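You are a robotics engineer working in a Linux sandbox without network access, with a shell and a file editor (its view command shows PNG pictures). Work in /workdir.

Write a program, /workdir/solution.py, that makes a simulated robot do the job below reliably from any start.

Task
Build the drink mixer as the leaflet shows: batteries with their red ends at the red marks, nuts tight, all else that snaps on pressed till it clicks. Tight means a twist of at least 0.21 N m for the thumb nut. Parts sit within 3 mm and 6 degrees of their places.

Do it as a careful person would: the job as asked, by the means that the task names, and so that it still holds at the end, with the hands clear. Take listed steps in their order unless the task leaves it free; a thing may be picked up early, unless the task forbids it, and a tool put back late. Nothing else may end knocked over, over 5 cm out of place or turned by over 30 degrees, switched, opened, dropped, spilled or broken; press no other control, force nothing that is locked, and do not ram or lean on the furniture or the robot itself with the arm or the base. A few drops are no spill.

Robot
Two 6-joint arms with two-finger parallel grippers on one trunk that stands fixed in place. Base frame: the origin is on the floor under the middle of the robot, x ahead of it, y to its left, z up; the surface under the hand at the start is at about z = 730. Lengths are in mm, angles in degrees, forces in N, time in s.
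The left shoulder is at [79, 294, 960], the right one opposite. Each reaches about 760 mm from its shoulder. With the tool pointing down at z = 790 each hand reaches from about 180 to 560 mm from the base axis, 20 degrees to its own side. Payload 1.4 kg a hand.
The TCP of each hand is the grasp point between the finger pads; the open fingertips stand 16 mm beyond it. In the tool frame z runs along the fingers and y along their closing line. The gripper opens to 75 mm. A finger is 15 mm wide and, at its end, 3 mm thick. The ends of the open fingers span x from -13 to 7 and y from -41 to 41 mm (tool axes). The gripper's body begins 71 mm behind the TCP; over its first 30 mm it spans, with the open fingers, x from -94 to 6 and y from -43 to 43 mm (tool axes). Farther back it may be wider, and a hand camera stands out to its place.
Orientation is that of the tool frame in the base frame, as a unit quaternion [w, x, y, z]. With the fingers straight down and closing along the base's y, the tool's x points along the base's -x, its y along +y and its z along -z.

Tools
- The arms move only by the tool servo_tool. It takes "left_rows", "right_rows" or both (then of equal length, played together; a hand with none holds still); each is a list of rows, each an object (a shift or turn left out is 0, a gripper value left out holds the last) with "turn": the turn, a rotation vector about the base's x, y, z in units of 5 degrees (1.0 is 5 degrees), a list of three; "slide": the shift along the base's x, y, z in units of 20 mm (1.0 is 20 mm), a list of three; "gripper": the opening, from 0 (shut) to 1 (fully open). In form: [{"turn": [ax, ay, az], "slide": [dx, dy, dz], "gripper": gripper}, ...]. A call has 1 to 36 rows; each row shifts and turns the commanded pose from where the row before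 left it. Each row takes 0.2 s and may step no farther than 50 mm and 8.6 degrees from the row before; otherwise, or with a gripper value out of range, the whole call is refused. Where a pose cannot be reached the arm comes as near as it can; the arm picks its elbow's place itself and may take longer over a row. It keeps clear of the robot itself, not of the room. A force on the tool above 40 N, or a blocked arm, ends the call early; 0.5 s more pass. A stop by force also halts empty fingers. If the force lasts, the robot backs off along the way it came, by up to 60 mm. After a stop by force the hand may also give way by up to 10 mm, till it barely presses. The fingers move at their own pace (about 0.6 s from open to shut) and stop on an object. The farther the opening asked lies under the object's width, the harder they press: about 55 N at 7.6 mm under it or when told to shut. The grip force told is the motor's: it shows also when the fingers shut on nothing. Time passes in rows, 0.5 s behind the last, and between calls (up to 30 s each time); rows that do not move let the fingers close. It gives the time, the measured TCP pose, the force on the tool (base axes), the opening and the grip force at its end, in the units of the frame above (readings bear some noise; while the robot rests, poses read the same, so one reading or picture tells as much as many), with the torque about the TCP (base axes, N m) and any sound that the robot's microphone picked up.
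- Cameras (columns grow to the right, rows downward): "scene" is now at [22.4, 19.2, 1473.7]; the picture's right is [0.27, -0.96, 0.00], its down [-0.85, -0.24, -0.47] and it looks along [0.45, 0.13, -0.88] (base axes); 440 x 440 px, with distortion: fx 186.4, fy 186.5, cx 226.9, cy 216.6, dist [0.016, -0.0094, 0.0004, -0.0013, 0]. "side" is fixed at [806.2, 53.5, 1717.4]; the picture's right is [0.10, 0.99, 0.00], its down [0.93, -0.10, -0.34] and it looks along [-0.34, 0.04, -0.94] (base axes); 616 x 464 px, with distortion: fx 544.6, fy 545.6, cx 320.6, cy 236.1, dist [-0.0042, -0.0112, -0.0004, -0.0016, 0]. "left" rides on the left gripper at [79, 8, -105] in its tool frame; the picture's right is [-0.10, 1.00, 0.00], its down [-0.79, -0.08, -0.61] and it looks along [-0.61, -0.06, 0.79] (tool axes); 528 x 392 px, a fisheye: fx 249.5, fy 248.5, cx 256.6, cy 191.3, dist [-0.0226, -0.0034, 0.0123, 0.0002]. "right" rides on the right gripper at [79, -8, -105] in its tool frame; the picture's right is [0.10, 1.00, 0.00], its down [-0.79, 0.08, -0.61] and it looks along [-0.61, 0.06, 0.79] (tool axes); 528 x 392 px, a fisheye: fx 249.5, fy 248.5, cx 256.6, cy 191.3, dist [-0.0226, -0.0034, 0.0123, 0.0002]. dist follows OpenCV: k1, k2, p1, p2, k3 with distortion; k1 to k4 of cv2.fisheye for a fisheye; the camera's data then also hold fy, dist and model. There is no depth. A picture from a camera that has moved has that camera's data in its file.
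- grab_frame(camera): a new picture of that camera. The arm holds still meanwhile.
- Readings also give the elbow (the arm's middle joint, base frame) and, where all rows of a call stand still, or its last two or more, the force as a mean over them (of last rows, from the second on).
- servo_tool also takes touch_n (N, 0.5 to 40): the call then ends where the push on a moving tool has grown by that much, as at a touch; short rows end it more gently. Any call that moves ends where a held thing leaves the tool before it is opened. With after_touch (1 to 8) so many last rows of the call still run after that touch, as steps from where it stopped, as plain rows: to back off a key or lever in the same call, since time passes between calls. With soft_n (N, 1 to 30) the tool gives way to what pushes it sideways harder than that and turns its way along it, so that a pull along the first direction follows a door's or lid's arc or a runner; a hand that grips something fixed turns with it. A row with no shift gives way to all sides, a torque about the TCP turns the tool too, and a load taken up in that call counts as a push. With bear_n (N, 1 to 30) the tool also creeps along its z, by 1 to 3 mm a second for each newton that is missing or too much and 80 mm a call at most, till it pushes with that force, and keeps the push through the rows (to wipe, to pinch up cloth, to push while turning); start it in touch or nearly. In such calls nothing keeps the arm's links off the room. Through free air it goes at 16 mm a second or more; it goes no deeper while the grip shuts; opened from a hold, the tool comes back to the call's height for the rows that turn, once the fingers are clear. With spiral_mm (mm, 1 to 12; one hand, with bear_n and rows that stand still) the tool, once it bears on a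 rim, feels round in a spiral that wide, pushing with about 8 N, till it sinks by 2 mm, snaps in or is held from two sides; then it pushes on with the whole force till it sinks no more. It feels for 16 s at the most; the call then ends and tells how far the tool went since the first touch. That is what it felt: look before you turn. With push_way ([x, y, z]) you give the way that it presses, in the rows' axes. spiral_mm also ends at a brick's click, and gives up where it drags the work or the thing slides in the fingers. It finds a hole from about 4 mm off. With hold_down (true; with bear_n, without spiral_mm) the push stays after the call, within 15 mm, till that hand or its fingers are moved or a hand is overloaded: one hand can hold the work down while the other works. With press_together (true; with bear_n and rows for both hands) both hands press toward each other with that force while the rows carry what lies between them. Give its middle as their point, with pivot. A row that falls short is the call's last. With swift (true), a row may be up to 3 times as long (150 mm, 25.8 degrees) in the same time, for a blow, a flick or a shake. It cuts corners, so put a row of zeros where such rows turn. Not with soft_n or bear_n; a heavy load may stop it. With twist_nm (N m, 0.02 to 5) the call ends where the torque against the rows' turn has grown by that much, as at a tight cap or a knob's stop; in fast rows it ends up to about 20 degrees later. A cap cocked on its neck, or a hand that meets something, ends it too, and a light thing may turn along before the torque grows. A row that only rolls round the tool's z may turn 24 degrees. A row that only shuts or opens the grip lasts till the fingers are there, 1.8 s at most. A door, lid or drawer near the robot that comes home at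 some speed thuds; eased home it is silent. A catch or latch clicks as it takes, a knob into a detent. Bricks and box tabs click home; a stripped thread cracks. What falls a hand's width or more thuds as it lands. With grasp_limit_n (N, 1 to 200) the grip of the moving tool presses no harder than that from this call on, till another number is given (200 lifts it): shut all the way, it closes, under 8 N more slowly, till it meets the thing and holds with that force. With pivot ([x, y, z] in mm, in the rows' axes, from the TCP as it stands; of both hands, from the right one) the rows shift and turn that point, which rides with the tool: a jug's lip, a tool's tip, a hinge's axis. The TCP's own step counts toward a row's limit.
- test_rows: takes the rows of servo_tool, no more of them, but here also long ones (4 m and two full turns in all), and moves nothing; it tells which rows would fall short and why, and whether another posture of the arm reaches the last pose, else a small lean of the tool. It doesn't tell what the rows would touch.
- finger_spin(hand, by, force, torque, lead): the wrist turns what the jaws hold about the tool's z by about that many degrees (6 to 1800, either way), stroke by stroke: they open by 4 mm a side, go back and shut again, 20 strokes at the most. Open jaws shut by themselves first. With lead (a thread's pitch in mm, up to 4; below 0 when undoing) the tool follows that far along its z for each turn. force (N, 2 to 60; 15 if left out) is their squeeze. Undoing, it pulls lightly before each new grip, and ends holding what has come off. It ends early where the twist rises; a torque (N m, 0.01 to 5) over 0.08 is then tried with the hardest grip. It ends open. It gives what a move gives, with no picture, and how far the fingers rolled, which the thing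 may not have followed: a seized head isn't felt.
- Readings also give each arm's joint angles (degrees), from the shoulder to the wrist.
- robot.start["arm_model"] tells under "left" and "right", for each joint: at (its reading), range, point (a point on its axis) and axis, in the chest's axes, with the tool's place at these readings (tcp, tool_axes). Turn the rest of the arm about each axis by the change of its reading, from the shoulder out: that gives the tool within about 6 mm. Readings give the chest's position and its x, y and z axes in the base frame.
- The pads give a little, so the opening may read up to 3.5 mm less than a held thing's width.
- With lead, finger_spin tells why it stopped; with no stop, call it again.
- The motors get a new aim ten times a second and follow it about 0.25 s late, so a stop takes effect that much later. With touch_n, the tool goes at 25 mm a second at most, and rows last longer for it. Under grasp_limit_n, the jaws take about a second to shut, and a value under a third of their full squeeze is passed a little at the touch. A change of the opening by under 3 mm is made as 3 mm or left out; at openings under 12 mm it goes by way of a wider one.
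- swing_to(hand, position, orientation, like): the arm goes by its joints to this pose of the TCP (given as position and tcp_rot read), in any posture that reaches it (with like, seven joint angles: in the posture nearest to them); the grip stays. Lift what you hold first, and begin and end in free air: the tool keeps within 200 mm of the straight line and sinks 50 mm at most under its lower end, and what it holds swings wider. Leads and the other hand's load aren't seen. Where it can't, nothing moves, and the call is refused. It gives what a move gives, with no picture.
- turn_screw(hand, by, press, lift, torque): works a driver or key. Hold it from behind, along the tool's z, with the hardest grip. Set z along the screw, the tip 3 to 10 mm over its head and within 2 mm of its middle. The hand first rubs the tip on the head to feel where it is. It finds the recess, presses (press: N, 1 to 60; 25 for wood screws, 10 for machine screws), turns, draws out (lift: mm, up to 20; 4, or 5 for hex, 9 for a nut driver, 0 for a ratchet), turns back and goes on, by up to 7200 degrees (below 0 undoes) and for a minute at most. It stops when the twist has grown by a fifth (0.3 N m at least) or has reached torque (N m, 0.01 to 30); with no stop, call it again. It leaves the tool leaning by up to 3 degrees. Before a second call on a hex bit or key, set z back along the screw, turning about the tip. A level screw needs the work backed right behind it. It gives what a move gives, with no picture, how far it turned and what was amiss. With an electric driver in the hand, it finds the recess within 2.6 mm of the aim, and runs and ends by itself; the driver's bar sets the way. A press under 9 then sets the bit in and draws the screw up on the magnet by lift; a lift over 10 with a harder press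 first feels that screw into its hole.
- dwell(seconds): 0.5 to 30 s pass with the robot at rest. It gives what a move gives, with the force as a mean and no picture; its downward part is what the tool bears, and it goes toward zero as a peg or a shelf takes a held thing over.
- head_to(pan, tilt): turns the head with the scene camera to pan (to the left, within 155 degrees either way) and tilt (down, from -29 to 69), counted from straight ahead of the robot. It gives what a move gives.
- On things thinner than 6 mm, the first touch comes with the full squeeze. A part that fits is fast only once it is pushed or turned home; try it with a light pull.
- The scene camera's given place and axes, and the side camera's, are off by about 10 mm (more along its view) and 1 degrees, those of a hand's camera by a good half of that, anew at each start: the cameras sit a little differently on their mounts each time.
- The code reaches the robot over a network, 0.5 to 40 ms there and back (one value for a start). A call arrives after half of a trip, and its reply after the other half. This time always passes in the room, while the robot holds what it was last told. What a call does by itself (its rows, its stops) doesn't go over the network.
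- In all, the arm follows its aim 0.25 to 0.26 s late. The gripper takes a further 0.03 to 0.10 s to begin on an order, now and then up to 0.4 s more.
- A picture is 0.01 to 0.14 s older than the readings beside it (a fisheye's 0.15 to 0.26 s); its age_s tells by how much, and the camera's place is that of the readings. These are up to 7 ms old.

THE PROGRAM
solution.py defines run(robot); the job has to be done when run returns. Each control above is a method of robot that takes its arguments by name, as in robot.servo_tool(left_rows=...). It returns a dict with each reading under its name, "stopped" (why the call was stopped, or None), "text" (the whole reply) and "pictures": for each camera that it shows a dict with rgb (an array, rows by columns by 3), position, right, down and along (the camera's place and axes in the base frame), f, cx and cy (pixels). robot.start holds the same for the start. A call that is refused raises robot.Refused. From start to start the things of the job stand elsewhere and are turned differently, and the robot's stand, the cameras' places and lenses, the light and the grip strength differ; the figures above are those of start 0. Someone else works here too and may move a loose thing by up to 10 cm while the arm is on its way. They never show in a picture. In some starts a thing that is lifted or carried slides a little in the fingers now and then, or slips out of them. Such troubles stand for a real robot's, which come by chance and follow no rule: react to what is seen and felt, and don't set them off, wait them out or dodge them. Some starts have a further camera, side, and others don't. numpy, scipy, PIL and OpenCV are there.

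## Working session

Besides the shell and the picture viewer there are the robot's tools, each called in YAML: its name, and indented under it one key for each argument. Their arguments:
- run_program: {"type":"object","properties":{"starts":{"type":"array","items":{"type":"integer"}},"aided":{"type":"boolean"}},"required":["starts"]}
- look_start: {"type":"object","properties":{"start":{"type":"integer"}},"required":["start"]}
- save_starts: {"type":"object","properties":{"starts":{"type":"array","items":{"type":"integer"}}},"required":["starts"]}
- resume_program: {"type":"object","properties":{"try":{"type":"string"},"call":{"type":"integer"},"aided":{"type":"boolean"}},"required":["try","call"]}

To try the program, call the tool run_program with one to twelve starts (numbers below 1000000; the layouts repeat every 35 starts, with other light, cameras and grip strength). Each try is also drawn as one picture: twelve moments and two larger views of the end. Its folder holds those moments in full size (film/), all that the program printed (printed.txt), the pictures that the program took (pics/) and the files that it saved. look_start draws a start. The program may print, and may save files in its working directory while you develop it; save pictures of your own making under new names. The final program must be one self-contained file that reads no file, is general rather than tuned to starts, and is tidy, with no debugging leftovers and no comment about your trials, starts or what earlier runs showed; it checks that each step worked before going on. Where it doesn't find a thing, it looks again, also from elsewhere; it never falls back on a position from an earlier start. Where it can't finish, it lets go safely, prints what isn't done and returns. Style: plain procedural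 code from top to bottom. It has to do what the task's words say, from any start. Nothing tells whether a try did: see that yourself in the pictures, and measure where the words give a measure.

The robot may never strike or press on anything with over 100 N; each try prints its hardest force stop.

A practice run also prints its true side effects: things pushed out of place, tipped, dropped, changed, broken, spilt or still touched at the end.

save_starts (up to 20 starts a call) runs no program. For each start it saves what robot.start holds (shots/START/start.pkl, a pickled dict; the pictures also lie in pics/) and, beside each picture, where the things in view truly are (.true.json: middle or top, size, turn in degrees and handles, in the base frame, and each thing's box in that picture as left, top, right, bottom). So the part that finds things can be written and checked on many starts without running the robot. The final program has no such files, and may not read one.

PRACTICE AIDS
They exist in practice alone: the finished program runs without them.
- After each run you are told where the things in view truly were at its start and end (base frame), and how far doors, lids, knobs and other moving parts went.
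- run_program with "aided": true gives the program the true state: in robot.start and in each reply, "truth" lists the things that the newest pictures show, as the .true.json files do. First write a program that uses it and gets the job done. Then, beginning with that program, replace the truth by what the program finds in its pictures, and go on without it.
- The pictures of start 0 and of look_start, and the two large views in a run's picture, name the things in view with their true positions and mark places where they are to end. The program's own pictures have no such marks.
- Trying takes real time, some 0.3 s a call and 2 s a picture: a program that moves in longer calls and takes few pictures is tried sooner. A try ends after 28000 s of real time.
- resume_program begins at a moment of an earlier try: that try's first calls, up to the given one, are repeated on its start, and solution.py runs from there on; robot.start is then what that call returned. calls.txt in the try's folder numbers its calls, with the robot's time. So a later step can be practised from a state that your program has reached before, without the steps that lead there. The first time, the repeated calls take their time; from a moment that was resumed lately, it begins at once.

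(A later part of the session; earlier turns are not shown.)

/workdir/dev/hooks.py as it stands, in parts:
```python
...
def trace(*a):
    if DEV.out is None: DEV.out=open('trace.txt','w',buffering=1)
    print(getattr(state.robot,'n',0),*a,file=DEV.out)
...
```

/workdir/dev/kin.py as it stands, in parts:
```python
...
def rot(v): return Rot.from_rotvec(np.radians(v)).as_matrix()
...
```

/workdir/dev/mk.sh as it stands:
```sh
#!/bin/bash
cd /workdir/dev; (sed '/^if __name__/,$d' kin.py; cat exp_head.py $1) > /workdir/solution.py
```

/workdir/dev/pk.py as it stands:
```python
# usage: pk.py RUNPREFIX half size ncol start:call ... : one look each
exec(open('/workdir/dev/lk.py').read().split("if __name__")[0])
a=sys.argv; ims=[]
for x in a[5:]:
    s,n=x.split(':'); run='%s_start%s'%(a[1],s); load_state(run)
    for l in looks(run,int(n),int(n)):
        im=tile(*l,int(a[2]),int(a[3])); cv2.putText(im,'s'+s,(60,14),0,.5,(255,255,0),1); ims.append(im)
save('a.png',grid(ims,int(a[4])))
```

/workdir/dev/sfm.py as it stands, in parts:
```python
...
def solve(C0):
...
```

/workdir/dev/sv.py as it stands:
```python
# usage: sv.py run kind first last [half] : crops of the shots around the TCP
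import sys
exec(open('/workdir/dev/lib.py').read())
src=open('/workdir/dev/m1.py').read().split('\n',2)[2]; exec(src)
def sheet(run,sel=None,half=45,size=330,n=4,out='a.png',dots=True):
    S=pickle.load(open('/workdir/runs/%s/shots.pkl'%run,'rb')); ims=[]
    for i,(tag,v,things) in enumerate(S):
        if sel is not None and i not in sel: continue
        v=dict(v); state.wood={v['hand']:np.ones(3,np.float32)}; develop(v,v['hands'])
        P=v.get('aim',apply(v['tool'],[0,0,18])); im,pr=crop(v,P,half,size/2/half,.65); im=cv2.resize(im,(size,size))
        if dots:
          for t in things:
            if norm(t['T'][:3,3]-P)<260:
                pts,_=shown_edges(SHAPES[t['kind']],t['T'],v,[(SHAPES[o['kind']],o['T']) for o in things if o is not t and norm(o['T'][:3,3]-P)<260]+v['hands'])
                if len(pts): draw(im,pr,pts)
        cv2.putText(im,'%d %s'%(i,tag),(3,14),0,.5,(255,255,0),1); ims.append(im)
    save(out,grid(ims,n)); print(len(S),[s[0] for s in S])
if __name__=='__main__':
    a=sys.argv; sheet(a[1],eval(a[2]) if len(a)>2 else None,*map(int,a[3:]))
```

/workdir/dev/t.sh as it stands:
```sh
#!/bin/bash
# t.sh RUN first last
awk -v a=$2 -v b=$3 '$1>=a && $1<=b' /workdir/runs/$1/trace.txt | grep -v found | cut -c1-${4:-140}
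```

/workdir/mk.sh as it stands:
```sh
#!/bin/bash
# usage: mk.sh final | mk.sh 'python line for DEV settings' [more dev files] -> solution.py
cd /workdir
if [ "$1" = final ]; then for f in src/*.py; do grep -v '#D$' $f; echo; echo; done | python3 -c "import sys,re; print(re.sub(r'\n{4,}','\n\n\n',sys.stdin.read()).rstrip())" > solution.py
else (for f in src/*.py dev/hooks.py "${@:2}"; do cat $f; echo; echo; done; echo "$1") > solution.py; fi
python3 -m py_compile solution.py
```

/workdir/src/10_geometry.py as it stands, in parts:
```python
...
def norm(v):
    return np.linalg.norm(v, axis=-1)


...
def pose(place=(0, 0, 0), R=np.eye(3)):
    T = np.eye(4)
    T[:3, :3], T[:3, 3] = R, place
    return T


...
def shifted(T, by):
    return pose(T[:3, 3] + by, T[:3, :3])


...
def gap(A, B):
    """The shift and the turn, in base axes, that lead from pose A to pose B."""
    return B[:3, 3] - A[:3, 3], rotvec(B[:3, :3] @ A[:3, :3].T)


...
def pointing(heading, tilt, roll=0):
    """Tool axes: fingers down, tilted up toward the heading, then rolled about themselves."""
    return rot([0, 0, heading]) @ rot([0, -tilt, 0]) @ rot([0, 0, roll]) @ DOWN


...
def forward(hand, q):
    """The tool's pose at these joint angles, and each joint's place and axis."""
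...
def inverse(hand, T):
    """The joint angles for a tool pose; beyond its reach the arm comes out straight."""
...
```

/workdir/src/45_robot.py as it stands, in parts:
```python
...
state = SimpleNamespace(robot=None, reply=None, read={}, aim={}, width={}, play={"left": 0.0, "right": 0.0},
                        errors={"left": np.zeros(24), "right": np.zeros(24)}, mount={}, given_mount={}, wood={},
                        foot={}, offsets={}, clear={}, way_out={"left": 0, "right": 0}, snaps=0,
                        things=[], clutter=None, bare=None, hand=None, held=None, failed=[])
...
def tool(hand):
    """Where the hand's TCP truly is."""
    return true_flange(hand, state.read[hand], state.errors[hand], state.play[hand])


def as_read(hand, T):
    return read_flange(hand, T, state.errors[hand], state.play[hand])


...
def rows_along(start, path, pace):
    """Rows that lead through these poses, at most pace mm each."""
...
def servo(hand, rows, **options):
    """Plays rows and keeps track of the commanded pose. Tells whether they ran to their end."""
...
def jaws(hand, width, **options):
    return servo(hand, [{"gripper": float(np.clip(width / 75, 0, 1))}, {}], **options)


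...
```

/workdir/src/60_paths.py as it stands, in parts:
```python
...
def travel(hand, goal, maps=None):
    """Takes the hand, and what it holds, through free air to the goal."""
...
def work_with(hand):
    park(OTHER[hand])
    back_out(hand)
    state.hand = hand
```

resume_program:
  try: "029_start39"
  call: 968

```text
start 39: the program ran to its end; ended at 1393 s after 9 calls; force stops 0; side effects: none; picture: runs/032_start39/film.png
truly, at the start (base frame, mm): mixer base middle [590.0, 28.0, 815.0], turned -90.0 degrees; drip dish middle [780.0, 316.0, 736.0], turned 46.0 degrees; steel beaker middle [675.0, 221.0, 775.0], turned -98.0 degrees; motor bridge middle [531.0, -163.0, 736.0], turned 10.0 degrees; post sleeve middle [525.0, -297.0, 795.0], turned -90.0 degrees; buffer ring middle [420.0, -28.0, 734.0], turned -178.0 degrees; post sleeve middle [575.0, -297.0, 795.0], turned -90.0 degrees; buffer ring middle [415.0, -279.0, 734.0], turned 11.0 degrees; whisk middle [347.0, -207.0, 786.0], turned 167.0 degrees; mixer battery middle [381.0, 133.0, 737.0], turned -47.0 degrees; mixer battery middle [382.0, 259.0, 737.0], turned 164.0 degrees; mixer battery middle [468.0, -44.0, 737.0], turned 83.0 degrees; mixer battery middle [476.0, 169.0, 739.0], turned -117.0 degrees; thumb nut middle [306.0, -90.0, 737.0], turned 177.0 degrees; thumb nut middle [631.0, -208.0, 737.0], turned 4.0 degrees; battery cover middle [567.0, 317.0, 740.0], turned 10.0 degrees
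truly, at the end (base frame, mm): mixer base middle [461.0, -49.0, 815.0], turned -88.0 degrees; drip dish middle [780.0, 316.0, 736.0], turned 46.0 degrees; steel beaker middle [675.0, 221.0, 775.0], turned -98.0 degrees; motor bridge middle [270.0, -215.0, 736.0], turned 89.0 degrees; post sleeve middle [525.0, -297.0, 795.0], turned -90.0 degrees; buffer ring middle [311.0, 65.0, 734.0], turned -88.0 degrees; post sleeve middle [575.0, -297.0, 795.0], turned -90.0 degrees; buffer ring middle [415.0, -279.0, 734.0], turned 11.0 degrees; whisk middle [347.0, -207.0, 786.0], turned 167.0 degrees; mixer battery middle [473.0, 37.0, 761.0], turned -89.0 degrees; mixer battery middle [500.0, 38.0, 761.0], turned -89.0 degrees; mixer battery middle [417.0, 35.0, 761.0], turned -89.0 degrees; mixer battery middle [445.0, 36.0, 761.0], turned -89.0 degrees; thumb nut middle [306.0, -90.0, 737.0], turned 177.0 degrees; thumb nut middle [631.0, -208.0, 737.0], turned 4.0 degrees; battery cover middle [567.0, 317.0, 740.0], turned 10.0 degrees
Trouble: the knob is not where it was
stopped for a look
```

```bash
cd /workdir; head -14 runs/032_start39/servo.txt | cut -c1-170; head -20 runs/032_start39/trace.txt | cut -c1-150
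```

```text
969 r 13 [-171.6  -97.9    9.5] [-2.   6.3 49.7] -> [ 233.3 -435.8  979.3] [-36.2  -2.6   0.  107.2  74.6  90.4  -7.9] [1.6 0.8 0.5] 74.7 1379.2
970 l 2 [0 0 0] [0 0 0] -> [243.  437.1 976.5] [-33.4  -2.8   0.  107.8  72.   93.7  -4. ] [ 0.6 -0.1 -0.9] 35.0 1380.3
971 l 35 [ 410.3 -435.1 -167.6] [ -6.9 -42.1 -74.9] -> [652.9   3.7 811.3] [ 24.3  73.7   0.   35.3  26.3  77.1 -15.5] [-7.2  3.9  0.3] 35.0 1388.0
973 l 2 [ 1.  -7.  -5.7] [ 0.3  0.3 -0.7] -> [658.5  -4.8 820.2] [ 24.8  76.7   0.   28.1  29.2  77.  -15.7] [-8.7  4.4  1.5] 35.0 1389.0
974 l 3 [ -5.2   1.3 -14. ] [0.7 1.6 0. ] -> [646.6  -0.6 783.3] [ 24.9  80.3   0.   26.8  31.4  76.9 -15.8] [ 1.9 -1.2 -0.4] 35.0 1390.1
975 l 4 [ 7.3 -3.1 21.4] [-1.  -2.6  0.2] -> [655.2  -4.5 805.1] [ 24.9  78.5   0.   27.   30.   77.2 -15.8] [ 5.4 -2.3 -0.1] 35.0 1391.5
976 l 3 [ -1.5   0.6 -19.5] [0.1 0.3 0.2] -> [653.7  -4.4 784.4] [ 25.   78.7   0.   31.2  25.6  77.2 -15.7] [ 7.  -3.7 -0.7] 35.0 1392.6
968 CK 482s cpu 1s
968 CK 482s cpu 1s
968 MOVE knob [650.1  19.8] to [510. 140.] ('left', 9) tilt 42 ease 29
972   fit knob [ 1.8 -2.7 -0.4] [ 0.  0. -0.] m 0.26 c 0.72
977   fit knob [ 0.1 -0.2 -0.5] [-0.  0. -0.] m 0.17 c 0.21
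977 TROUBLE the knob is not where it was @ fit_next move_away relocate pick grasp refit
977 END 490s cpu 2s
```

```bash
cd /workdir && cat > dev/e10.py <<'E'
def nudge(hand,T,pace,damp,share):
    read=state.read[hand]; q=inverse(hand,read); goal=as_read(hand,T)
    if damp:
        _,places,axes=forward(hand,q); J=np.r_[np.radians(np.cross(axes,read[:3,3]-places)).T,3*axes.T]
        s,t=gap(read,goal); dq=np.linalg.solve(J.T@J+damp**2*np.eye(6),J.T@np.r_[s,3*t])
    else: dq=inverse(hand,goal)-q
    n=math.ceil(np.abs(dq*share).max()/pace+1e-6); first=forward(hand,q)[0]
    servo(hand,rows_along(first,[forward(hand,q+dq*share*k/n)[0] for k in range(1,n+1)],10)+[{}])
def build():
    work_with('left'); jaws('left',35)
    rng=np.random.default_rng(1)
    for name,home in (('far',pose([648,28,815],pointing(-25,42))),('mid',pose([440,160,960],pointing(-20,20)))):
      travel('left',home)
      steps=[rng.uniform(-1,1,3)*[3,3,2]+[0,0,-20*(k%2)] for k in range(10)]
      for label,pace,damp in (('old',0,0),('j2',2,0),('j.7',.7,0),('d.4 j1',1,.4),('d.8 j1',1,.8)):
        errs=[]
        for st in steps:
            T=shifted(home,st); e=[]
            for k in range(6):
                shift,turn=gap(tool('left'),T); share=1 if norm(shift)>3 else .75
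                if not (norm(shift)<.8 and norm(turn)<.8):
                    if pace: nudge('left',T,pace,damp*(k>0),share)
                    else: servo('left',rows_along(pose(),[pose(shift*share,rot(turn*share))],10)+[{}])
                e.append(norm(gap(tool('left'),T)[0]))
            errs.append(e)
        trace(name,label,'elbow %.0f'%inverse('left',state.read['left'])[2],'mean',np.mean(errs,0),'max',np.max(errs,0))
E
./mk.sh "DEV.most=0; DEV.resume='/workdir/runs/029_start39/ck/0968.pkl'" dev/e10.py
```

```text
(no output)
```

resume_program:
  try: "029_start39"
  call: 968

```text
start 39: the program ran to its end; ended at 1903 s after 473 calls; force stops 0; side effects: none; picture: runs/033_start39/film.png
truly, at the start (base frame, mm): mixer base middle [590.0, 28.0, 815.0], turned -90.0 degrees; drip dish middle [780.0, 316.0, 736.0], turned 46.0 degrees; steel beaker middle [675.0, 221.0, 775.0], turned -98.0 degrees; motor bridge middle [531.0, -163.0, 736.0], turned 10.0 degrees; post sleeve middle [525.0, -297.0, 795.0], turned -90.0 degrees; buffer ring middle [420.0, -28.0, 734.0], turned -178.0 degrees; post sleeve middle [575.0, -297.0, 795.0], turned -90.0 degrees; buffer ring middle [415.0, -279.0, 734.0], turned 11.0 degrees; whisk middle [347.0, -207.0, 786.0], turned 167.0 degrees; mixer battery middle [381.0, 133.0, 737.0], turned -47.0 degrees; mixer battery middle [382.0, 259.0, 737.0], turned 164.0 degrees; mixer battery middle [468.0, -44.0, 737.0], turned 83.0 degrees; mixer battery middle [476.0, 169.0, 739.0], turned -117.0 degrees; thumb nut middle [306.0, -90.0, 737.0], turned 177.0 degrees; thumb nut middle [631.0, -208.0, 737.0], turned 4.0 degrees; battery cover middle [567.0, 317.0, 740.0], turned 10.0 degrees
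truly, at the end (base frame, mm): mixer base middle [461.0, -49.0, 815.0], turned -88.0 degrees; drip dish middle [780.0, 316.0, 736.0], turned 46.0 degrees; steel beaker middle [675.0, 221.0, 775.0], turned -98.0 degrees; motor bridge middle [270.0, -215.0, 736.0], turned 89.0 degrees; post sleeve middle [525.0, -297.0, 795.0], turned -90.0 degrees; buffer ring middle [311.0, 65.0, 734.0], turned -88.0 degrees; post sleeve middle [575.0, -297.0, 795.0], turned -90.0 degrees; buffer ring middle [415.0, -279.0, 734.0], turned 11.0 degrees; whisk middle [347.0, -207.0, 786.0], turned 167.0 degrees; mixer battery middle [473.0, 37.0, 761.0], turned -89.0 degrees; mixer battery middle [500.0, 38.0, 761.0], turned -89.0 degrees; mixer battery middle [417.0, 35.0, 761.0], turned -89.0 degrees; mixer battery middle [445.0, 36.0, 761.0], turned -89.0 degrees; thumb nut middle [306.0, -90.0, 737.0], turned 177.0 degrees; thumb nut middle [631.0, -208.0, 737.0], turned 4.0 degrees; battery cover middle [567.0, 317.0, 740.0], turned 10.0 degrees
```

```bash
cd /workdir && cut -c1-150 runs/033_start39/trace.txt | tail -20
```

```text
1025 far old elbow 39 mean [3.7 2.8 3.1 4.  3.9 3.5] max [ 7.4  6.3  6.4  8.3 10.4 11.8]
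1076 far j2 elbow 40 mean [6.  3.4 3.6 2.4 3.6 4. ] max [12.9  6.3 11.7  5.4 13.2 10. ]
1127 far j.7 elbow 40 mean [5.7 2.8 4.2 4.1 3.2 3. ] max [11.1 13.1 13.9  9.5 11.   7.7]
1173 far d.4 j1 elbow 39 mean [5.3 3.1 3.  1.9 1.5 2.4] max [8.2 7.9 7.3 5.  3.9 8.4]
1218 far d.8 j1 elbow 40 mean [6.2 2.1 2.2 2.8 1.9 1.4] max [ 9.8  7.1 10.4 11.9  7.7  6.9]
1274 mid old elbow 88 mean [3.4 2.  1.4 1.1 1.  1.2] max [5.9 4.3 2.6 1.7 1.8 2.4]
1320 mid j2 elbow 88 mean [3.8 1.7 1.6 1.2 1.1 0.8] max [7.9 2.3 3.  2.5 2.6 1.4]
1371 mid j.7 elbow 88 mean [4.1 1.6 1.4 1.1 0.9 1. ] max [6.6 3.1 2.2 1.8 1.9 2.1]
1405 mid d.4 j1 elbow 88 mean [3.9 1.2 1.1 1.  0.6 0.6] max [7.5 2.3 2.6 3.7 1.6 1.3]
1441 mid d.8 j1 elbow 88 mean [4.4 1.6 1.3 0.8 0.8 0.7] max [7.4 3.9 3.  1.6 1.5 1. ]
1441 END 174s cpu 3s
```

```bash
cd /workdir && cat > /tmp/j.py <<'E'
exec(open('/workdir/dev/lk.py').read().split("if __name__")[0])
import re
L=[]
for l in open('/workdir/runs/033_start39/servo.txt'):
    v=[np.array(x.split(),float) for x in re.findall(r'\[([^\]]*)\]',l)]; L.append((int(l.split()[0]),v[0],v[1],v[2],np.delete(v[3],2),v[4]))
for a,b in zip(L,L[1:]):
    if 1174<=b[0]<=1206:
        T=forward('left',a[4])[0]; dq=inverse('left',pose(T[:3,3]+b[1],rot(b[2])@T[:3,:3]))-a[4]
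        print(b[0],'cmd',b[1],'got',b[3]-a[3],' dq',dq[:4].round(1),'->',(b[4]-a[4])[:4],'F',b[5])
E
python3 /tmp/j.py
```

```text
1174 cmd [ 2.   4.9 16.2] got [ 2.   2.4 13.4]  dq [-0.6 -1.4 -0.9  2.1] -> [-0.3 -0.5 -2.   2.4] F [ 4.4 -2.  -0.9]
1175 cmd [1.6 5.2 2.8] got [1.3 4.5 3.2]  dq [-0.5 -0.5  0.4  0.2] -> [-0.5 -0.6  0.4  0.2] F [ 3.7 -2.7 -1. ]
1176 cmd [ 0.2  0.6 -0.3] got [ 0.1  0.8 -0.5]  dq [-0.   0.1 -0.1  0.1] -> [-0.1  0.   0.2 -0.1] F [-1.9  1.1  0.4]
1177 cmd [  2.5  -4.2 -18.7] got [ 5.2 -3.4 -9.7]  dq [ 0.3  3.1 -1.8 -1.3] -> [ 0.1  2.2 -1.8 -1.4] F [-1.5  0.3  1.2]
1178 cmd [-3.  -1.2 -8.9] got [-2.7 -0.9 -9. ]  dq [ 0.2  0.7  0.3 -0.2] -> [ 0.3  0.6  0.5 -0.3] F [-9.7  4.9 -0.3]
1179 cmd [-1.  -1.9 -0. ] got [-0.4 -1.2  1.2]  dq [ 0.2 -0.   0.1 -0. ] -> [ 0.1  0.  -0.2  0.1] F [ 8.3 -3.9 -0.5]
1180 cmd [-0.8 -1.1 -0.9] got [-0.9 -0.4 -2.4]  dq [ 0.1  0.1 -0.   0. ] -> [ 0.   0.1  0.3 -0.1] F [-1.1  0.  -0.3]
1181 cmd [-0.1 -0.9  0.9] got [-1.9  0.4 -6.3]  dq [ 0.  -0.1  0.1 -0.1] -> [ 0.   0.1  1.  -0.8] F [ 3.2 -0.7 -0.2]
1182 cmd [ 1.6 -1.3  7.4] got [ 2.5 -1.7 14.4]  dq [ 0.  -0.3 -0.7  0.5] -> [ 0.1 -0.4 -2.3  1.9] F [-9.2  4.7 -0.2]
1183 cmd [-1.5  1.1 13.6] got [-3.5  1.5  4.4]  dq [-0.  -1.1 -1.   2.4] -> [ 0.  -0.5 -0.5  2.1] F [-9.9  4.5  0.1]
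1184 cmd [ 2.  -0.5  9.2] got [ 3.8 -1.8 16. ]  dq [-0.1 -0.7 -0.2  0.1] -> [ 0.  -0.6 -1.5  0.8] F [-2.7  1.3  0.7]
1185 cmd [-1.5  1.8 -6.7] got [ -3.2   2.5 -17.2]  dq [-0.1  0.3  0.5 -0.1] -> [ 0.   0.4  2.4 -1.6] F [ 8.1 -2.2 -0.2]
1186 cmd [ 1.4 -0.7 10.3] got [ 4.  -2.9 22.1]  dq [-0.1 -0.8 -0.4  0.5] -> [ 0.  -0.8 -2.6  1.8] F [ 1.6 -0.7 -0.1]
1187 cmd [ -2.2   2.  -11.6] got [ -4.7   3.  -13.7]  dq [-0.1  0.6  0.8 -0.4] -> [ 0.  -0.2  2.8 -1.3] F [-2.   1.3  0.2]
1188 cmd [ 2.  -0.8  2. ] got [ 4.  -2.3  3.9]  dq [-0.   0.1 -0.2 -0.4] -> [ 0.   0.8 -2.   0.4] F [-0.8  0.1  0.3]
1189 cmd [ -6.4   3.  -22.1] got [ -9.1   4.2 -30. ]  dq [-0.  -1.6  8.  -5.8] -> [ 0.  -1.   8.  -5.5] F [ 3.1 -0.9 -0.5]
1190 cmd [ 2.8 -1.3  8. ] got [ 2.6 -0.8  7.8]  dq [-0.  -0.6 -0.  -0.4] -> [ 0.  -0.8  0.4 -0.6] F [-1.6  0.1 -0.9]
1191 cmd [ 1.9  0.4 19.2] got [ 3.3 -0.5 24.7]  dq [-0.1 -0.5 -3.3  3.8] -> [-0.1 -0.9 -3.5  3.7] F [-2.1  0.5 -0.2]
1192 cmd [-1.1  1.8 -5.5] got [-1.7  1.5 -6.9]  dq [-0.1  0.4  0.2  0.1] -> [-0.1  0.2  0.7 -0.3] F [ 2.6 -0.4  0.5]
1193 cmd [0.8 0.9 1. ] got [0.4 0.1 2.7]  dq [-0.1 -0.  -0.1  0.1] -> [ 0.  -0.1 -0.3  0.3] F [-4.   1.4 -0.4]
1194 cmd [ 0.6  1.  -1. ] got [1.6 0.1 2.8]  dq [-0.1  0.2 -0.1  0. ] -> [-0.1  0.1 -0.6  0.3] F [ 0.5 -0.8  1.2]
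1195 cmd [-0.4  1.7 -4. ] got [-0.5  2.5 -5. ]  dq [-0.1  0.3  0.1 -0. ] -> [-0.2  0.4  0.   0.2] F [ 0.3 -1.1  0.5]
1196 cmd [ 0.1 -0.6  0.7] got [ 0.3 -0.3  0.4]  dq [ 0.1  0.  -0.1  0. ] -> [ 0.1  0.  -0.2  0. ] F [-2.9  1.7  0.1]
1197 cmd [  0.3  -5.1 -19. ] got [  1.7  -4.1 -16.7]  dq [ 0.4  2.2  0.1 -2.4] -> [ 0.2  2.5 -1.1 -1.5] F [-2.7  2.2  0.3]
1198 cmd [-2.5 -3.7 -2.3] got [-2.1 -3.2 -3.9]  dq [ 0.4  0.1  0.1 -0.1] -> [ 0.4  0.3  0.3 -0.4] F [-0.3  1.2  0.6]
1199 cmd [-0.2 -0.4  1.2] got [-1.1  0.5 -2.2]  dq [ 0.  -0.2  0.1  0.1] -> [0.  0.  0.3 0. ] F [-7.3  4.2  0.5]
1200 cmd [ 0.7 -0.9  3.8] got [ 1.3 -0.5  1.1]  dq [ 0.  -0.4  0.1 -0.1] -> [ 0.  -0.2  0.5 -0.7] F [ 4.4 -2.1 -0.5]
1201 cmd [-0.4 -0.1  2. ] got [-0.4 -0.2  0.4]  dq [ 0.  -0.4  0.3  0. ] -> [ 0.  -0.2  0.1  0. ] F [-3.1  2.8 -0.1]
1202 cmd [-0.2 -0.2  1.7] got [-0.3 -0.1  1.6]  dq [ 0.  -0.2  0.1  0.1] -> [ 0.  -0.1  0.   0.1] F [ 3.  -0.7 -0.8]
1203 cmd [-1.7  1.  22.1] got [-1.8  1.3 22.4]  dq [-0.  -2.3 -0.5  2.8] -> [ 0.  -2.7  0.4  2.2] F [ 1.5 -1.2 -0.9]
1204 cmd [  1.    1.4 -19.4] got [ 0.8 -0.4 -9.7]  dq [-0.1  1.6  1.2 -2.5] -> [ 0.   0.7  0.8 -1.8] F [ 0.1 -0.7  1. ]
1205 cmd [ 0.3  2.1 -9.6] got [ -0.1   2.  -11.1]  dq [-0.1  0.9  0.1 -0.6] -> [-0.2  0.8  0.8 -1.2] F [ 1.4 -1.1  0.7]
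1206 cmd [0.8 1.1 1. ] got [0.9 1.1 0.5]  dq [-0.1 -0.1 -0.   0. ] -> [ 0.   0.  -0.1  0.1] F [-7.4  3.9  0.4]
```

```bash
cd /workdir && grep -h "found base" runs/029_start*/trace.txt | awk '{print $1,$4,$5}' | tr '\n' ';' | cut -c1-1500; echo; cat dev/stock.py dev/sc.py | head -60; cat dev/sv.py | head -30
```

```text
54 0.52@505,-68,729 0.12@770,-99,728;611 0.33@450,-70,728 0.13@766,-107,729;690 0.29@449,-70,728 0.13@468,-237,731;1534 0.21@465,-62,729 0.13@769,-94,728;1586 0.19@464,-63,731 0.13@766,-107,729;54 0.49@580,36,730 0.14@837,-41,729;491 0.46@452,-43,729 0.14@840,-44,730;618 0.48@452,-43,730 0.14@841,-43,728;892 0.45@452,-43,729 0.14@445,128,730;968 0.41@452,-43,730 0.14@840,-43,729;54 0.52@503,88,729 0.13@751,-35,727;136 0.47@503,88,729 0.12@746,-39,728;207 0.49@503,88,729 0.14@750,-22,729;280 0.47@503,88,730 0.13@754,-22,730;410 0.48@503,88,729 0.13@754,-24,730;54 0.48@478,-105,729 0.15@452,65,730;347 0.44@477,-105,729 0.16@450,64,730;682 0.27@477,-105,728 0.13@448,60,732;742 0.28@477,-105,728 0.13@449,60,732;807 0.28@478,-105,729 0.13@449,62,733;54 0.53@551,66,729 0.19@522,236,730;266 0.51@438,44,729 0.14@802,32,726;321 0.50@438,44,728 0.15@800,34,729;580 0.48@438,44,728 0.14@803,32,727;1438 0.19@438,44,730 0.13@803,32,728;54 0.47@510,3,729 0.11@753,10,730;323 0.47@459,28,728 0.11@746,12,733;517 0.45@459,29,728 0.11@745,12,732;603 0.44@459,29,728 0.10@742,10,730;863 0.29@458,29,728 0.10@744,12,731;54 0.54@495,22,729 0.16@501,194,730;126 0.50@495,22,729 0.15@746,-21,729;194 0.49@495,22,729 0.15@747,-24,728;475 0.44@495,22,728 0.15@501,194,730;534 0.45@495,22,728 0.14@747,-23,728;54 0.52@578,17,728 0.15@852,-37,729;504 0.48@462,18,728 0.13@855,-38,729;576 0.47@462,18,728 0.14@861,-39,730;649 0.47@462,18,728 0.13@860,-39,729;722 0.48@462,18,728 0.14@860,-38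,730;54 0.56@456,75,729

exec(open('/workdir/dev/sc.py').read().split("if __name__=='__main__':\n    for s")[0])
def report(s):
    L=layout(s); mid=lambda t:apply(t['T'],MIDDLES[t['kind']])
    A=L[[t['kind'] for t in L].index('base')]['T']@inv(the_base()['T']); miss=[];used=[];e=0
    for t in L:
        c=[(norm(apply(A,mid(o))[:2]-mid(t)[:2]),o) for o in state.things if o['kind']==t['kind']]
        if c and min(c,key=lambda x:x[0])[0]<20: d,o=min(c,key=lambda x:x[0]); used.append(o); e=max(e,d)
        else: miss.append((t['kind'],mid(t).round()[:2].tolist()))
    false=[(o['kind'],apply(A,mid(o)).round()[:2].tolist(),round(float(o['score']),2)) for o in state.things if o['kind'] in COL and not any(o is p for p in used)]
    none=[k for k in('knob','motor','cap','tray') if not any(o['kind']==k for o in state.things)]
    low=[(o['kind'],round(float(o['score']),2)) for o in state.things if o['score']<.4]
    print(s,'e%.0f'%e,*(['MISS',miss,none] if miss or none else []),*(['FALSE',false] if false else []),low or '',flush=True)
trace=print if os.environ.get('V') else lambda *a:0
for s in map(int,sys.argv[1:]):
    load_survey(s); state.things=[]; take_stock(survey_views(s)); report(s); pickle.dump((state.things,state.clutter,state.bare),open('/tmp/stock%d.pkl'%s,'wb'))
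exec(open('/workdir/dev/lay.py').read().split("if __name__=='__main__':\n    ims")[0])
def srun(s): return '%03d_start%d'%(26+s//12,s)
def load_survey(s): vars(state).update(pickle.load(open('/workdir/runs/%s/ck/0054.pkl'%srun(s),'rb')))
def survey_views(s):
    return [develop(v,v['hands']) for v in pickle.load(open('/workdir/runs/%s/ck/views0054.pkl'%srun(s),'rb'))]
def report(s):
    L=layout(s); mid=lambda t:apply(t['T'],MIDDLES[t['kind']])
    pairs=[];miss=[]
    for t in L:
        c=[(norm(mid(o)[:2]-mid(t)[:2]),o) for o in state.things if o['kind']==t['kind']]
        if c and min(c,key=lambda x:x[0])[0]<25: pairs.append((t,min(c,key=lambda x:x[0])[1]))
        else: miss.append((t['kind'],mid(t).round()[:2].tolist()))
    false=[(o['kind'],mid(o).round()[:2].tolist(),round(o['score'],2)) for o in state.things if o['kind'] in COL and not any(o is p[1] for p in pairs)]
    ex={k:[(*mid(o)[:2].astype(int).tolist(),round(float(o['score']),2)) for o in state.things if o['kind']==k] for k in('knob','motor','cap','tray')}
    low=[(o['kind'],round(float(o['score']),2)) for t,o in pairs if o['score']<.42]
    print(s,'e%.0f'%max(norm(mid(t)[:2]-mid(o)[:2]) for t,o in pairs),*(['MISS',miss] if miss else []),*(['FALSE',false] if false else []),low or '',*[k[0]+':'+(' '.join(map(str,v[0])) if v else 'NONE') for k,v in ex.items()])
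if __name__=='__main__':
    for s in range(35): load_survey(s); report(s)
# usage: sv.py run kind first last [half] : crops of the shots around the TCP
import sys
exec(open('/workdir/dev/lib.py').read())
src=open('/workdir/dev/m1.py').read().split('\n',2)[2]; exec(src)
def sheet(run,sel=None,half=45,size=330,n=4,out='a.png',dots=True):
    S=pickle.load(open('/workdir/runs/%s/shots.pkl'%run,'rb')); ims=[]
    for i,(tag,v,things) in enumerate(S):
        if sel is not None and i not in sel: continue
        v=dict(v); state.wood={v['hand']:np.ones(3,np.float32)}; develop(v,v['hands'])
        P=v.get('aim',apply(v['tool'],[0,0,18])); im,pr=crop(v,P,half,size/2/half,.65); im=cv2.resize(im,(size,size))
        if dots:
          for t in things:
            if norm(t['T'][:3,3]-P)<260:
                pts,_=shown_edges(SHAPES[t['kind']],t['T'],v,[(SHAPES[o['kind']],o['T']) for o in things if o is not t and norm(o['T'][:3,3]-P)<260]+v['hands'])
                if len(pts): draw(im,pr,pts)
        cv2.putText(im,'%d %s'%(i,tag),(3,14),0,.5,(255,255,0),1); ims.append(im)
    save(out,grid(ims,n)); print(len(S),[s[0] for s in S])
if __name__=='__main__':
    a=sys.argv; sheet(a[1],eval(a[2]) if len(a)>2 else None,*map(int,a[3:]))
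```

```bash
cd /workdir && grep -h "shut dish" runs/029_start*/trace.txt; dev/t.sh 029_start38 520 632 120;  dev/t.sh 029_start53 755 775 120; python3 dev/pk.py 029 50 330 5 $(for x in 38:520:631 53:755:772; do IFS=: read s a b <<< $x; ls runs/029_start$s/looks | sed 's/.pkl//' | awk -v a=$a -v b=$b -v s=$s '$1+0>=a&&$1+0<=b{print s":"$1+0}'; done)
```

```text
553   shut dish [-0.2 -0.4  0.3] [ 0.1  0.3 -0. ] w 1.6
629   shut dish [-1.3  0.9 -0.1] [-0.3 -0.5 -0.3] w 3.8
702   shut dish [ 0.6  0.3 -0.6] [-0.  -0.2  0. ] w 1.6
586   shut dish [ 1.   0.4 -0.6] [-0.1 -0.1  0.1] w 1.6
833   shut dish [ 0.4  0.5 -0.5] [-0.2  0.   0.1] w 1.4
877   shut dish [-0.1 -0.1 -0.1] [ 0.  -0.1 -0.1] w 1.6
665   shut dish [0.2 0.2 0.2] [-0.  -0.2  0.1] w 1.4
770   shut dish [-1.9 -1.4  1. ] [ 0.3 -0.5  0.2] w 3.4
848   shut dish [-0.4  1.4  0.1] [-0.2 -0.3 -0.1] w 4.7
528   touch (2.3, 0) -2.7 [-0.5 -1.4  2.3] [0.3 0.1 0. ] F[-0.9 -0.6  6.3]
528   down 2.3 [-0.5 -1.4  2.3] [0.3 0.1 0. ] F[-0.9 -0.6  6.3]
529   press 9 [-1.4 -0.4  1.6] [0.7 0.3 0. ] F[-0.9 -0.1  8.5]
530    ! heard: snap
530   press 13 [-2.   0.5 -0.4] [1.  0.5 0. ] F[-2.4 -0.2 12.1]
535   base [ 1.1 -1.   1.6] [ 0.1 -0.1 -0.1] m 0.59
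535   SITS cover [-0.4  0.1  0.9] [-0.1 -0.4  0.6] m 0.55 0.54 c 0.97
535 CK 592s cpu 76s
535 JOB dish [647.9 216.6] [50.  0.] ('left', 9) tilt 42 330 225 merit 36
543   fit dish [0.2 0.2 1.8] [-0.  -0.1 -0. ] m 0.43 c 0.66
547   fit dish [-0.1  0.2 -0.1] [0. 0. 0.] m 0.35 c 0.32
552   fit dish [ 0.4 -0.2 -0.4] [0.  0.2 0.1] m 0.33 c 0.34
553   shut dish [-0.2 -0.4  0.3] [ 0.1  0.3 -0. ] w 1.6
554   in hand [-0.7 -0.2 -0.1] [-0.2 -0.4  0.3] m 0.42
556   in hand [ 0.  -0.1 -0.3] [-0.2 -0.7  0.1] m 0.42 0.43 0.19 0.18
559    ! stopped in row 13 (left hand): the held thing left the tool; the commanded pose is now the measured one
559 TROUBLE stopped on the way @ fit_next mount <genexpr> insert travel
611 CK 755s cpu 116s
611 JOB dish [536.2 224.2] [50.  0.] ('left', 1) tilt 30 240 135 merit 40
615   fit dish [0.4 0.8 1. ] [-0. -0. -0.] m 0.47 c 0.80
620   fit dish [-0.6 -0.5  0.8] [-0. -0. -0.] m 0.48 c 0.76
628   fit dish [-0.3 -0.1  0.4] [-0.  0. -0.] m 0.41 c 0.73
629   shut dish [-1.3  0.9 -0.1] [-0.3 -0.5 -0.3] w 3.8
631 TROUBLE the fingers missed the dish @ fit_next pick grasp
756 CK 1090s cpu 195s
756 JOB dish [264.8  69.1] [50.  0.] ('right', 12) tilt 30 30 225 merit 40
759   fit dish [1.4 0.2 0.8] [-0. -0.  0.] m 0.63 c 0.96
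763   fit dish [0.1 0.1 0.5] [-0. -0.  0.] m 0.64 c 0.95
769   fit dish [ 0.1  0.1 -0.3] [-0. -0.  0.] m 0.54 c 0.92
770   shut dish [-1.9 -1.4  1. ] [ 0.3 -0.5  0.2] w 3.4
772 TROUBLE the fingers missed the dish @ fit_next pick grasp
```

View /workdir/v/a.png

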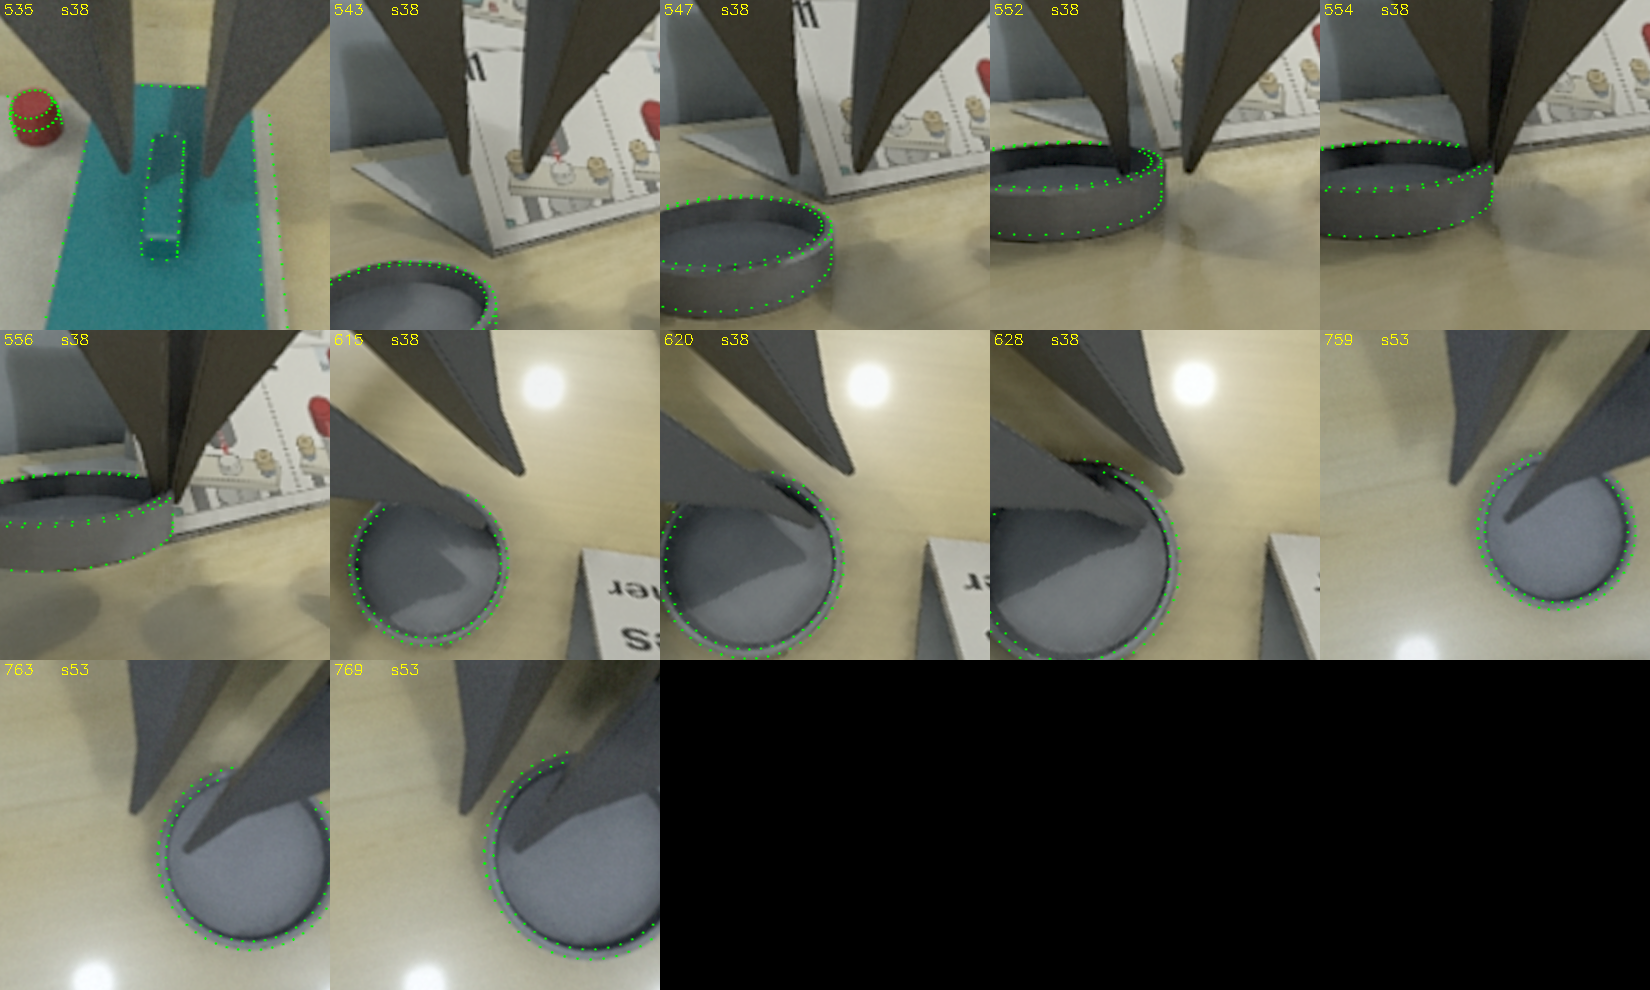

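```bash
cd /workdir && for s in 39 44 47 48; do grep -A4 "RAKE" runs/029_start$s/trace.txt | grep "RAKE\|raked\| fit \|!" | sed "s/^/$s: /" | cut -c1-125; done; python3 dev/pk.py 029 70 330 5 $(for x in 48:425:443 48:500:522 47:400:422 44:255:281 39:810:831; do IFS=: read s a b <<< $x; ls runs/029_start$s/looks | sed 's/.pkl//' | awk -v a=$a -v b=$b -v s=$s '$1+0>=a&&$1+0<=b{print s":"$1+0}' | tail -2; done)
```

```text
39: 807 RAKE knob [682.2  -0.9] right tilt 45 [-81.1 -39.    0. ] ease 40
39: 816   fit knob [-2.3 -1.7  0.2] [-0.  0. -0.] m 0.42 c 0.84
39: 827   raked [-82.1 -41.6 -15.6] [-0.5  0.7  0. ] [1.8, -0.7, 2.3]
39: 831   fit knob [-0.7 -1.   0. ] [-0.  0. -0.] m 0.10 c 0.00
39: 892 RAKE knob [666.1 -11.2] right tilt 45 [-51.  -74.2   0. ] ease 40
39: 896   fit knob [-1.  -3.4  0.1] [0. 0. 0.] m 0.19 c 0.80
39: 910   raked [-59.2 -62.7 -17.6] [0.4 2.  2.1] [2.5, 2.4, 0.5]
39: 914   fit knob [ 8.  -6.1  0.1] [-0.  0. -0.] m 0.09 c 0.00
44: 260 RAKE battery [426.8  35.4] left tilt 35 [-73.   52.7   0. ] ease 47
44: 268   fit battery [1.8 0.8 0.5] [ 0.  -0.1  0.9] m 0.57 c 0.98
44: 277   raked [-72.8  43.9   0.4] [-1.9 -0.3 -0.7] [3.1, -3.0, -0.7]
44: 281   fit battery [ 4.8  5.9 -0.2] [-0.   0.  -3.6] m 0.17 c 0.05
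47: 402 RAKE battery [658.2 309.4] left tilt 35 [-51.5 -30.8   0. ] ease 44
47: 408   fit battery [-0.5 -0.5  0.1] [-0.3 -0.2 -0.5] m 0.56 c 1.09
47: 416   raked [-38.4 -19.6   0.1] [ 1.1 -2.5  0.8] [3.1, 1.6, 1.0]
47: 422   fit battery [-2.3 -7.2  0.1] [0.  0.  3.1] m 0.13 c -0.37
47: 475 RAKE battery [601.3 274.2] left tilt 35 [-59.9   2.8   0. ] ease 34
47: 481   fit battery [ 0. -5.  0.] [0. 0. 0.] m 0.00 c -0.07
47: 534 RAKE battery [600.8 274.1] left tilt 35 [-59.9   2.9   0. ] ease 34
47: 538   fit battery [-1.3  1.8 -0.3] [-0.  -0.  -0.7] m 0.64 c 0.00
48: 425 RAKE battery [776.8 262.9] left tilt 52 [-89.9   4.6   0. ] ease 38
48: 430   fit battery [-1.5  0.6 -0.6] [ 0.   0.  -0.1] m 0.49 c 0.38
48: 438   raked [-90.2   0.3 -12.7] [ 0.2  0.6 -0.7] [3.1, -0.9, 1.8]
48: 443   fit battery [5.7 3.5 0.1] [ 0.   0.  -0.2] m 0.06 c 0.00
48: 504 RAKE battery [770.  260.8] left tilt 52 [-89.9   5.    0. ] ease 38
48: 510   fit battery [-1.2  0.3 -0.8] [-0.1 -0.1 -1.7] m 0.59 c 0.71
48: 517   raked [-87.5   1.4 -12.6] [-0.1 -0.1 -0.2] [3.5, -1.5, 2.0]
48: 522   fit battery [3.4 0.5 0. ] [ 0.   0.  -1.4] m 0.06 c 0.00
48: 576 RAKE battery [765.6 258. ] left tilt 52 [-89.8   5.3   0. ] ease 38
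48: 582   fit battery [-1.4  0.1 -1. ] [0.1 0.  1.3] m 0.44 c 0.78
48: 593   raked [-88.2   6.7 -12.4] [ 0.4  0.1 -0. ] [2.8, -1.1, 1.0]
48: 597   fit battery [-4.4  6.1  0.1] [-0.  -0.   0.5] m 0.04 c 0.00
48: 649 RAKE battery [759.5 255.2] left tilt 45 [-89.8   5.7   0. ] ease 39
48: 655   fit battery [-1.2  0.3 -0.7] [-0.1 -0.1 -0.5] m 0.55 c 0.47
48: 666   raked [-91.6   1.8 -11.1] [-0.   1.  -0.4] [6.6, -0.1, -1.8]
48: 670   fit battery [-0.5 -1.8  0.1] [-0.  -0.   1.3] m 0.10 c 0.00
48: 722 RAKE battery [755.2 252.8] left tilt 45 [-89.8   6.1   0. ] ease 40
48: 727   fit battery [-1.9  0.7 -0.8] [ 0.   0.  -1.1] m 0.50 c 0.91
48: 737   raked [-88.6   1.5 -12.2] [-0.3  0.3 -0.3] [3.9, -0.9, 0.9]
48: 742   fit battery [ 5.3 -1.2 -0.2] [0.  0.  0.1] m 0.03 c 0.00
```

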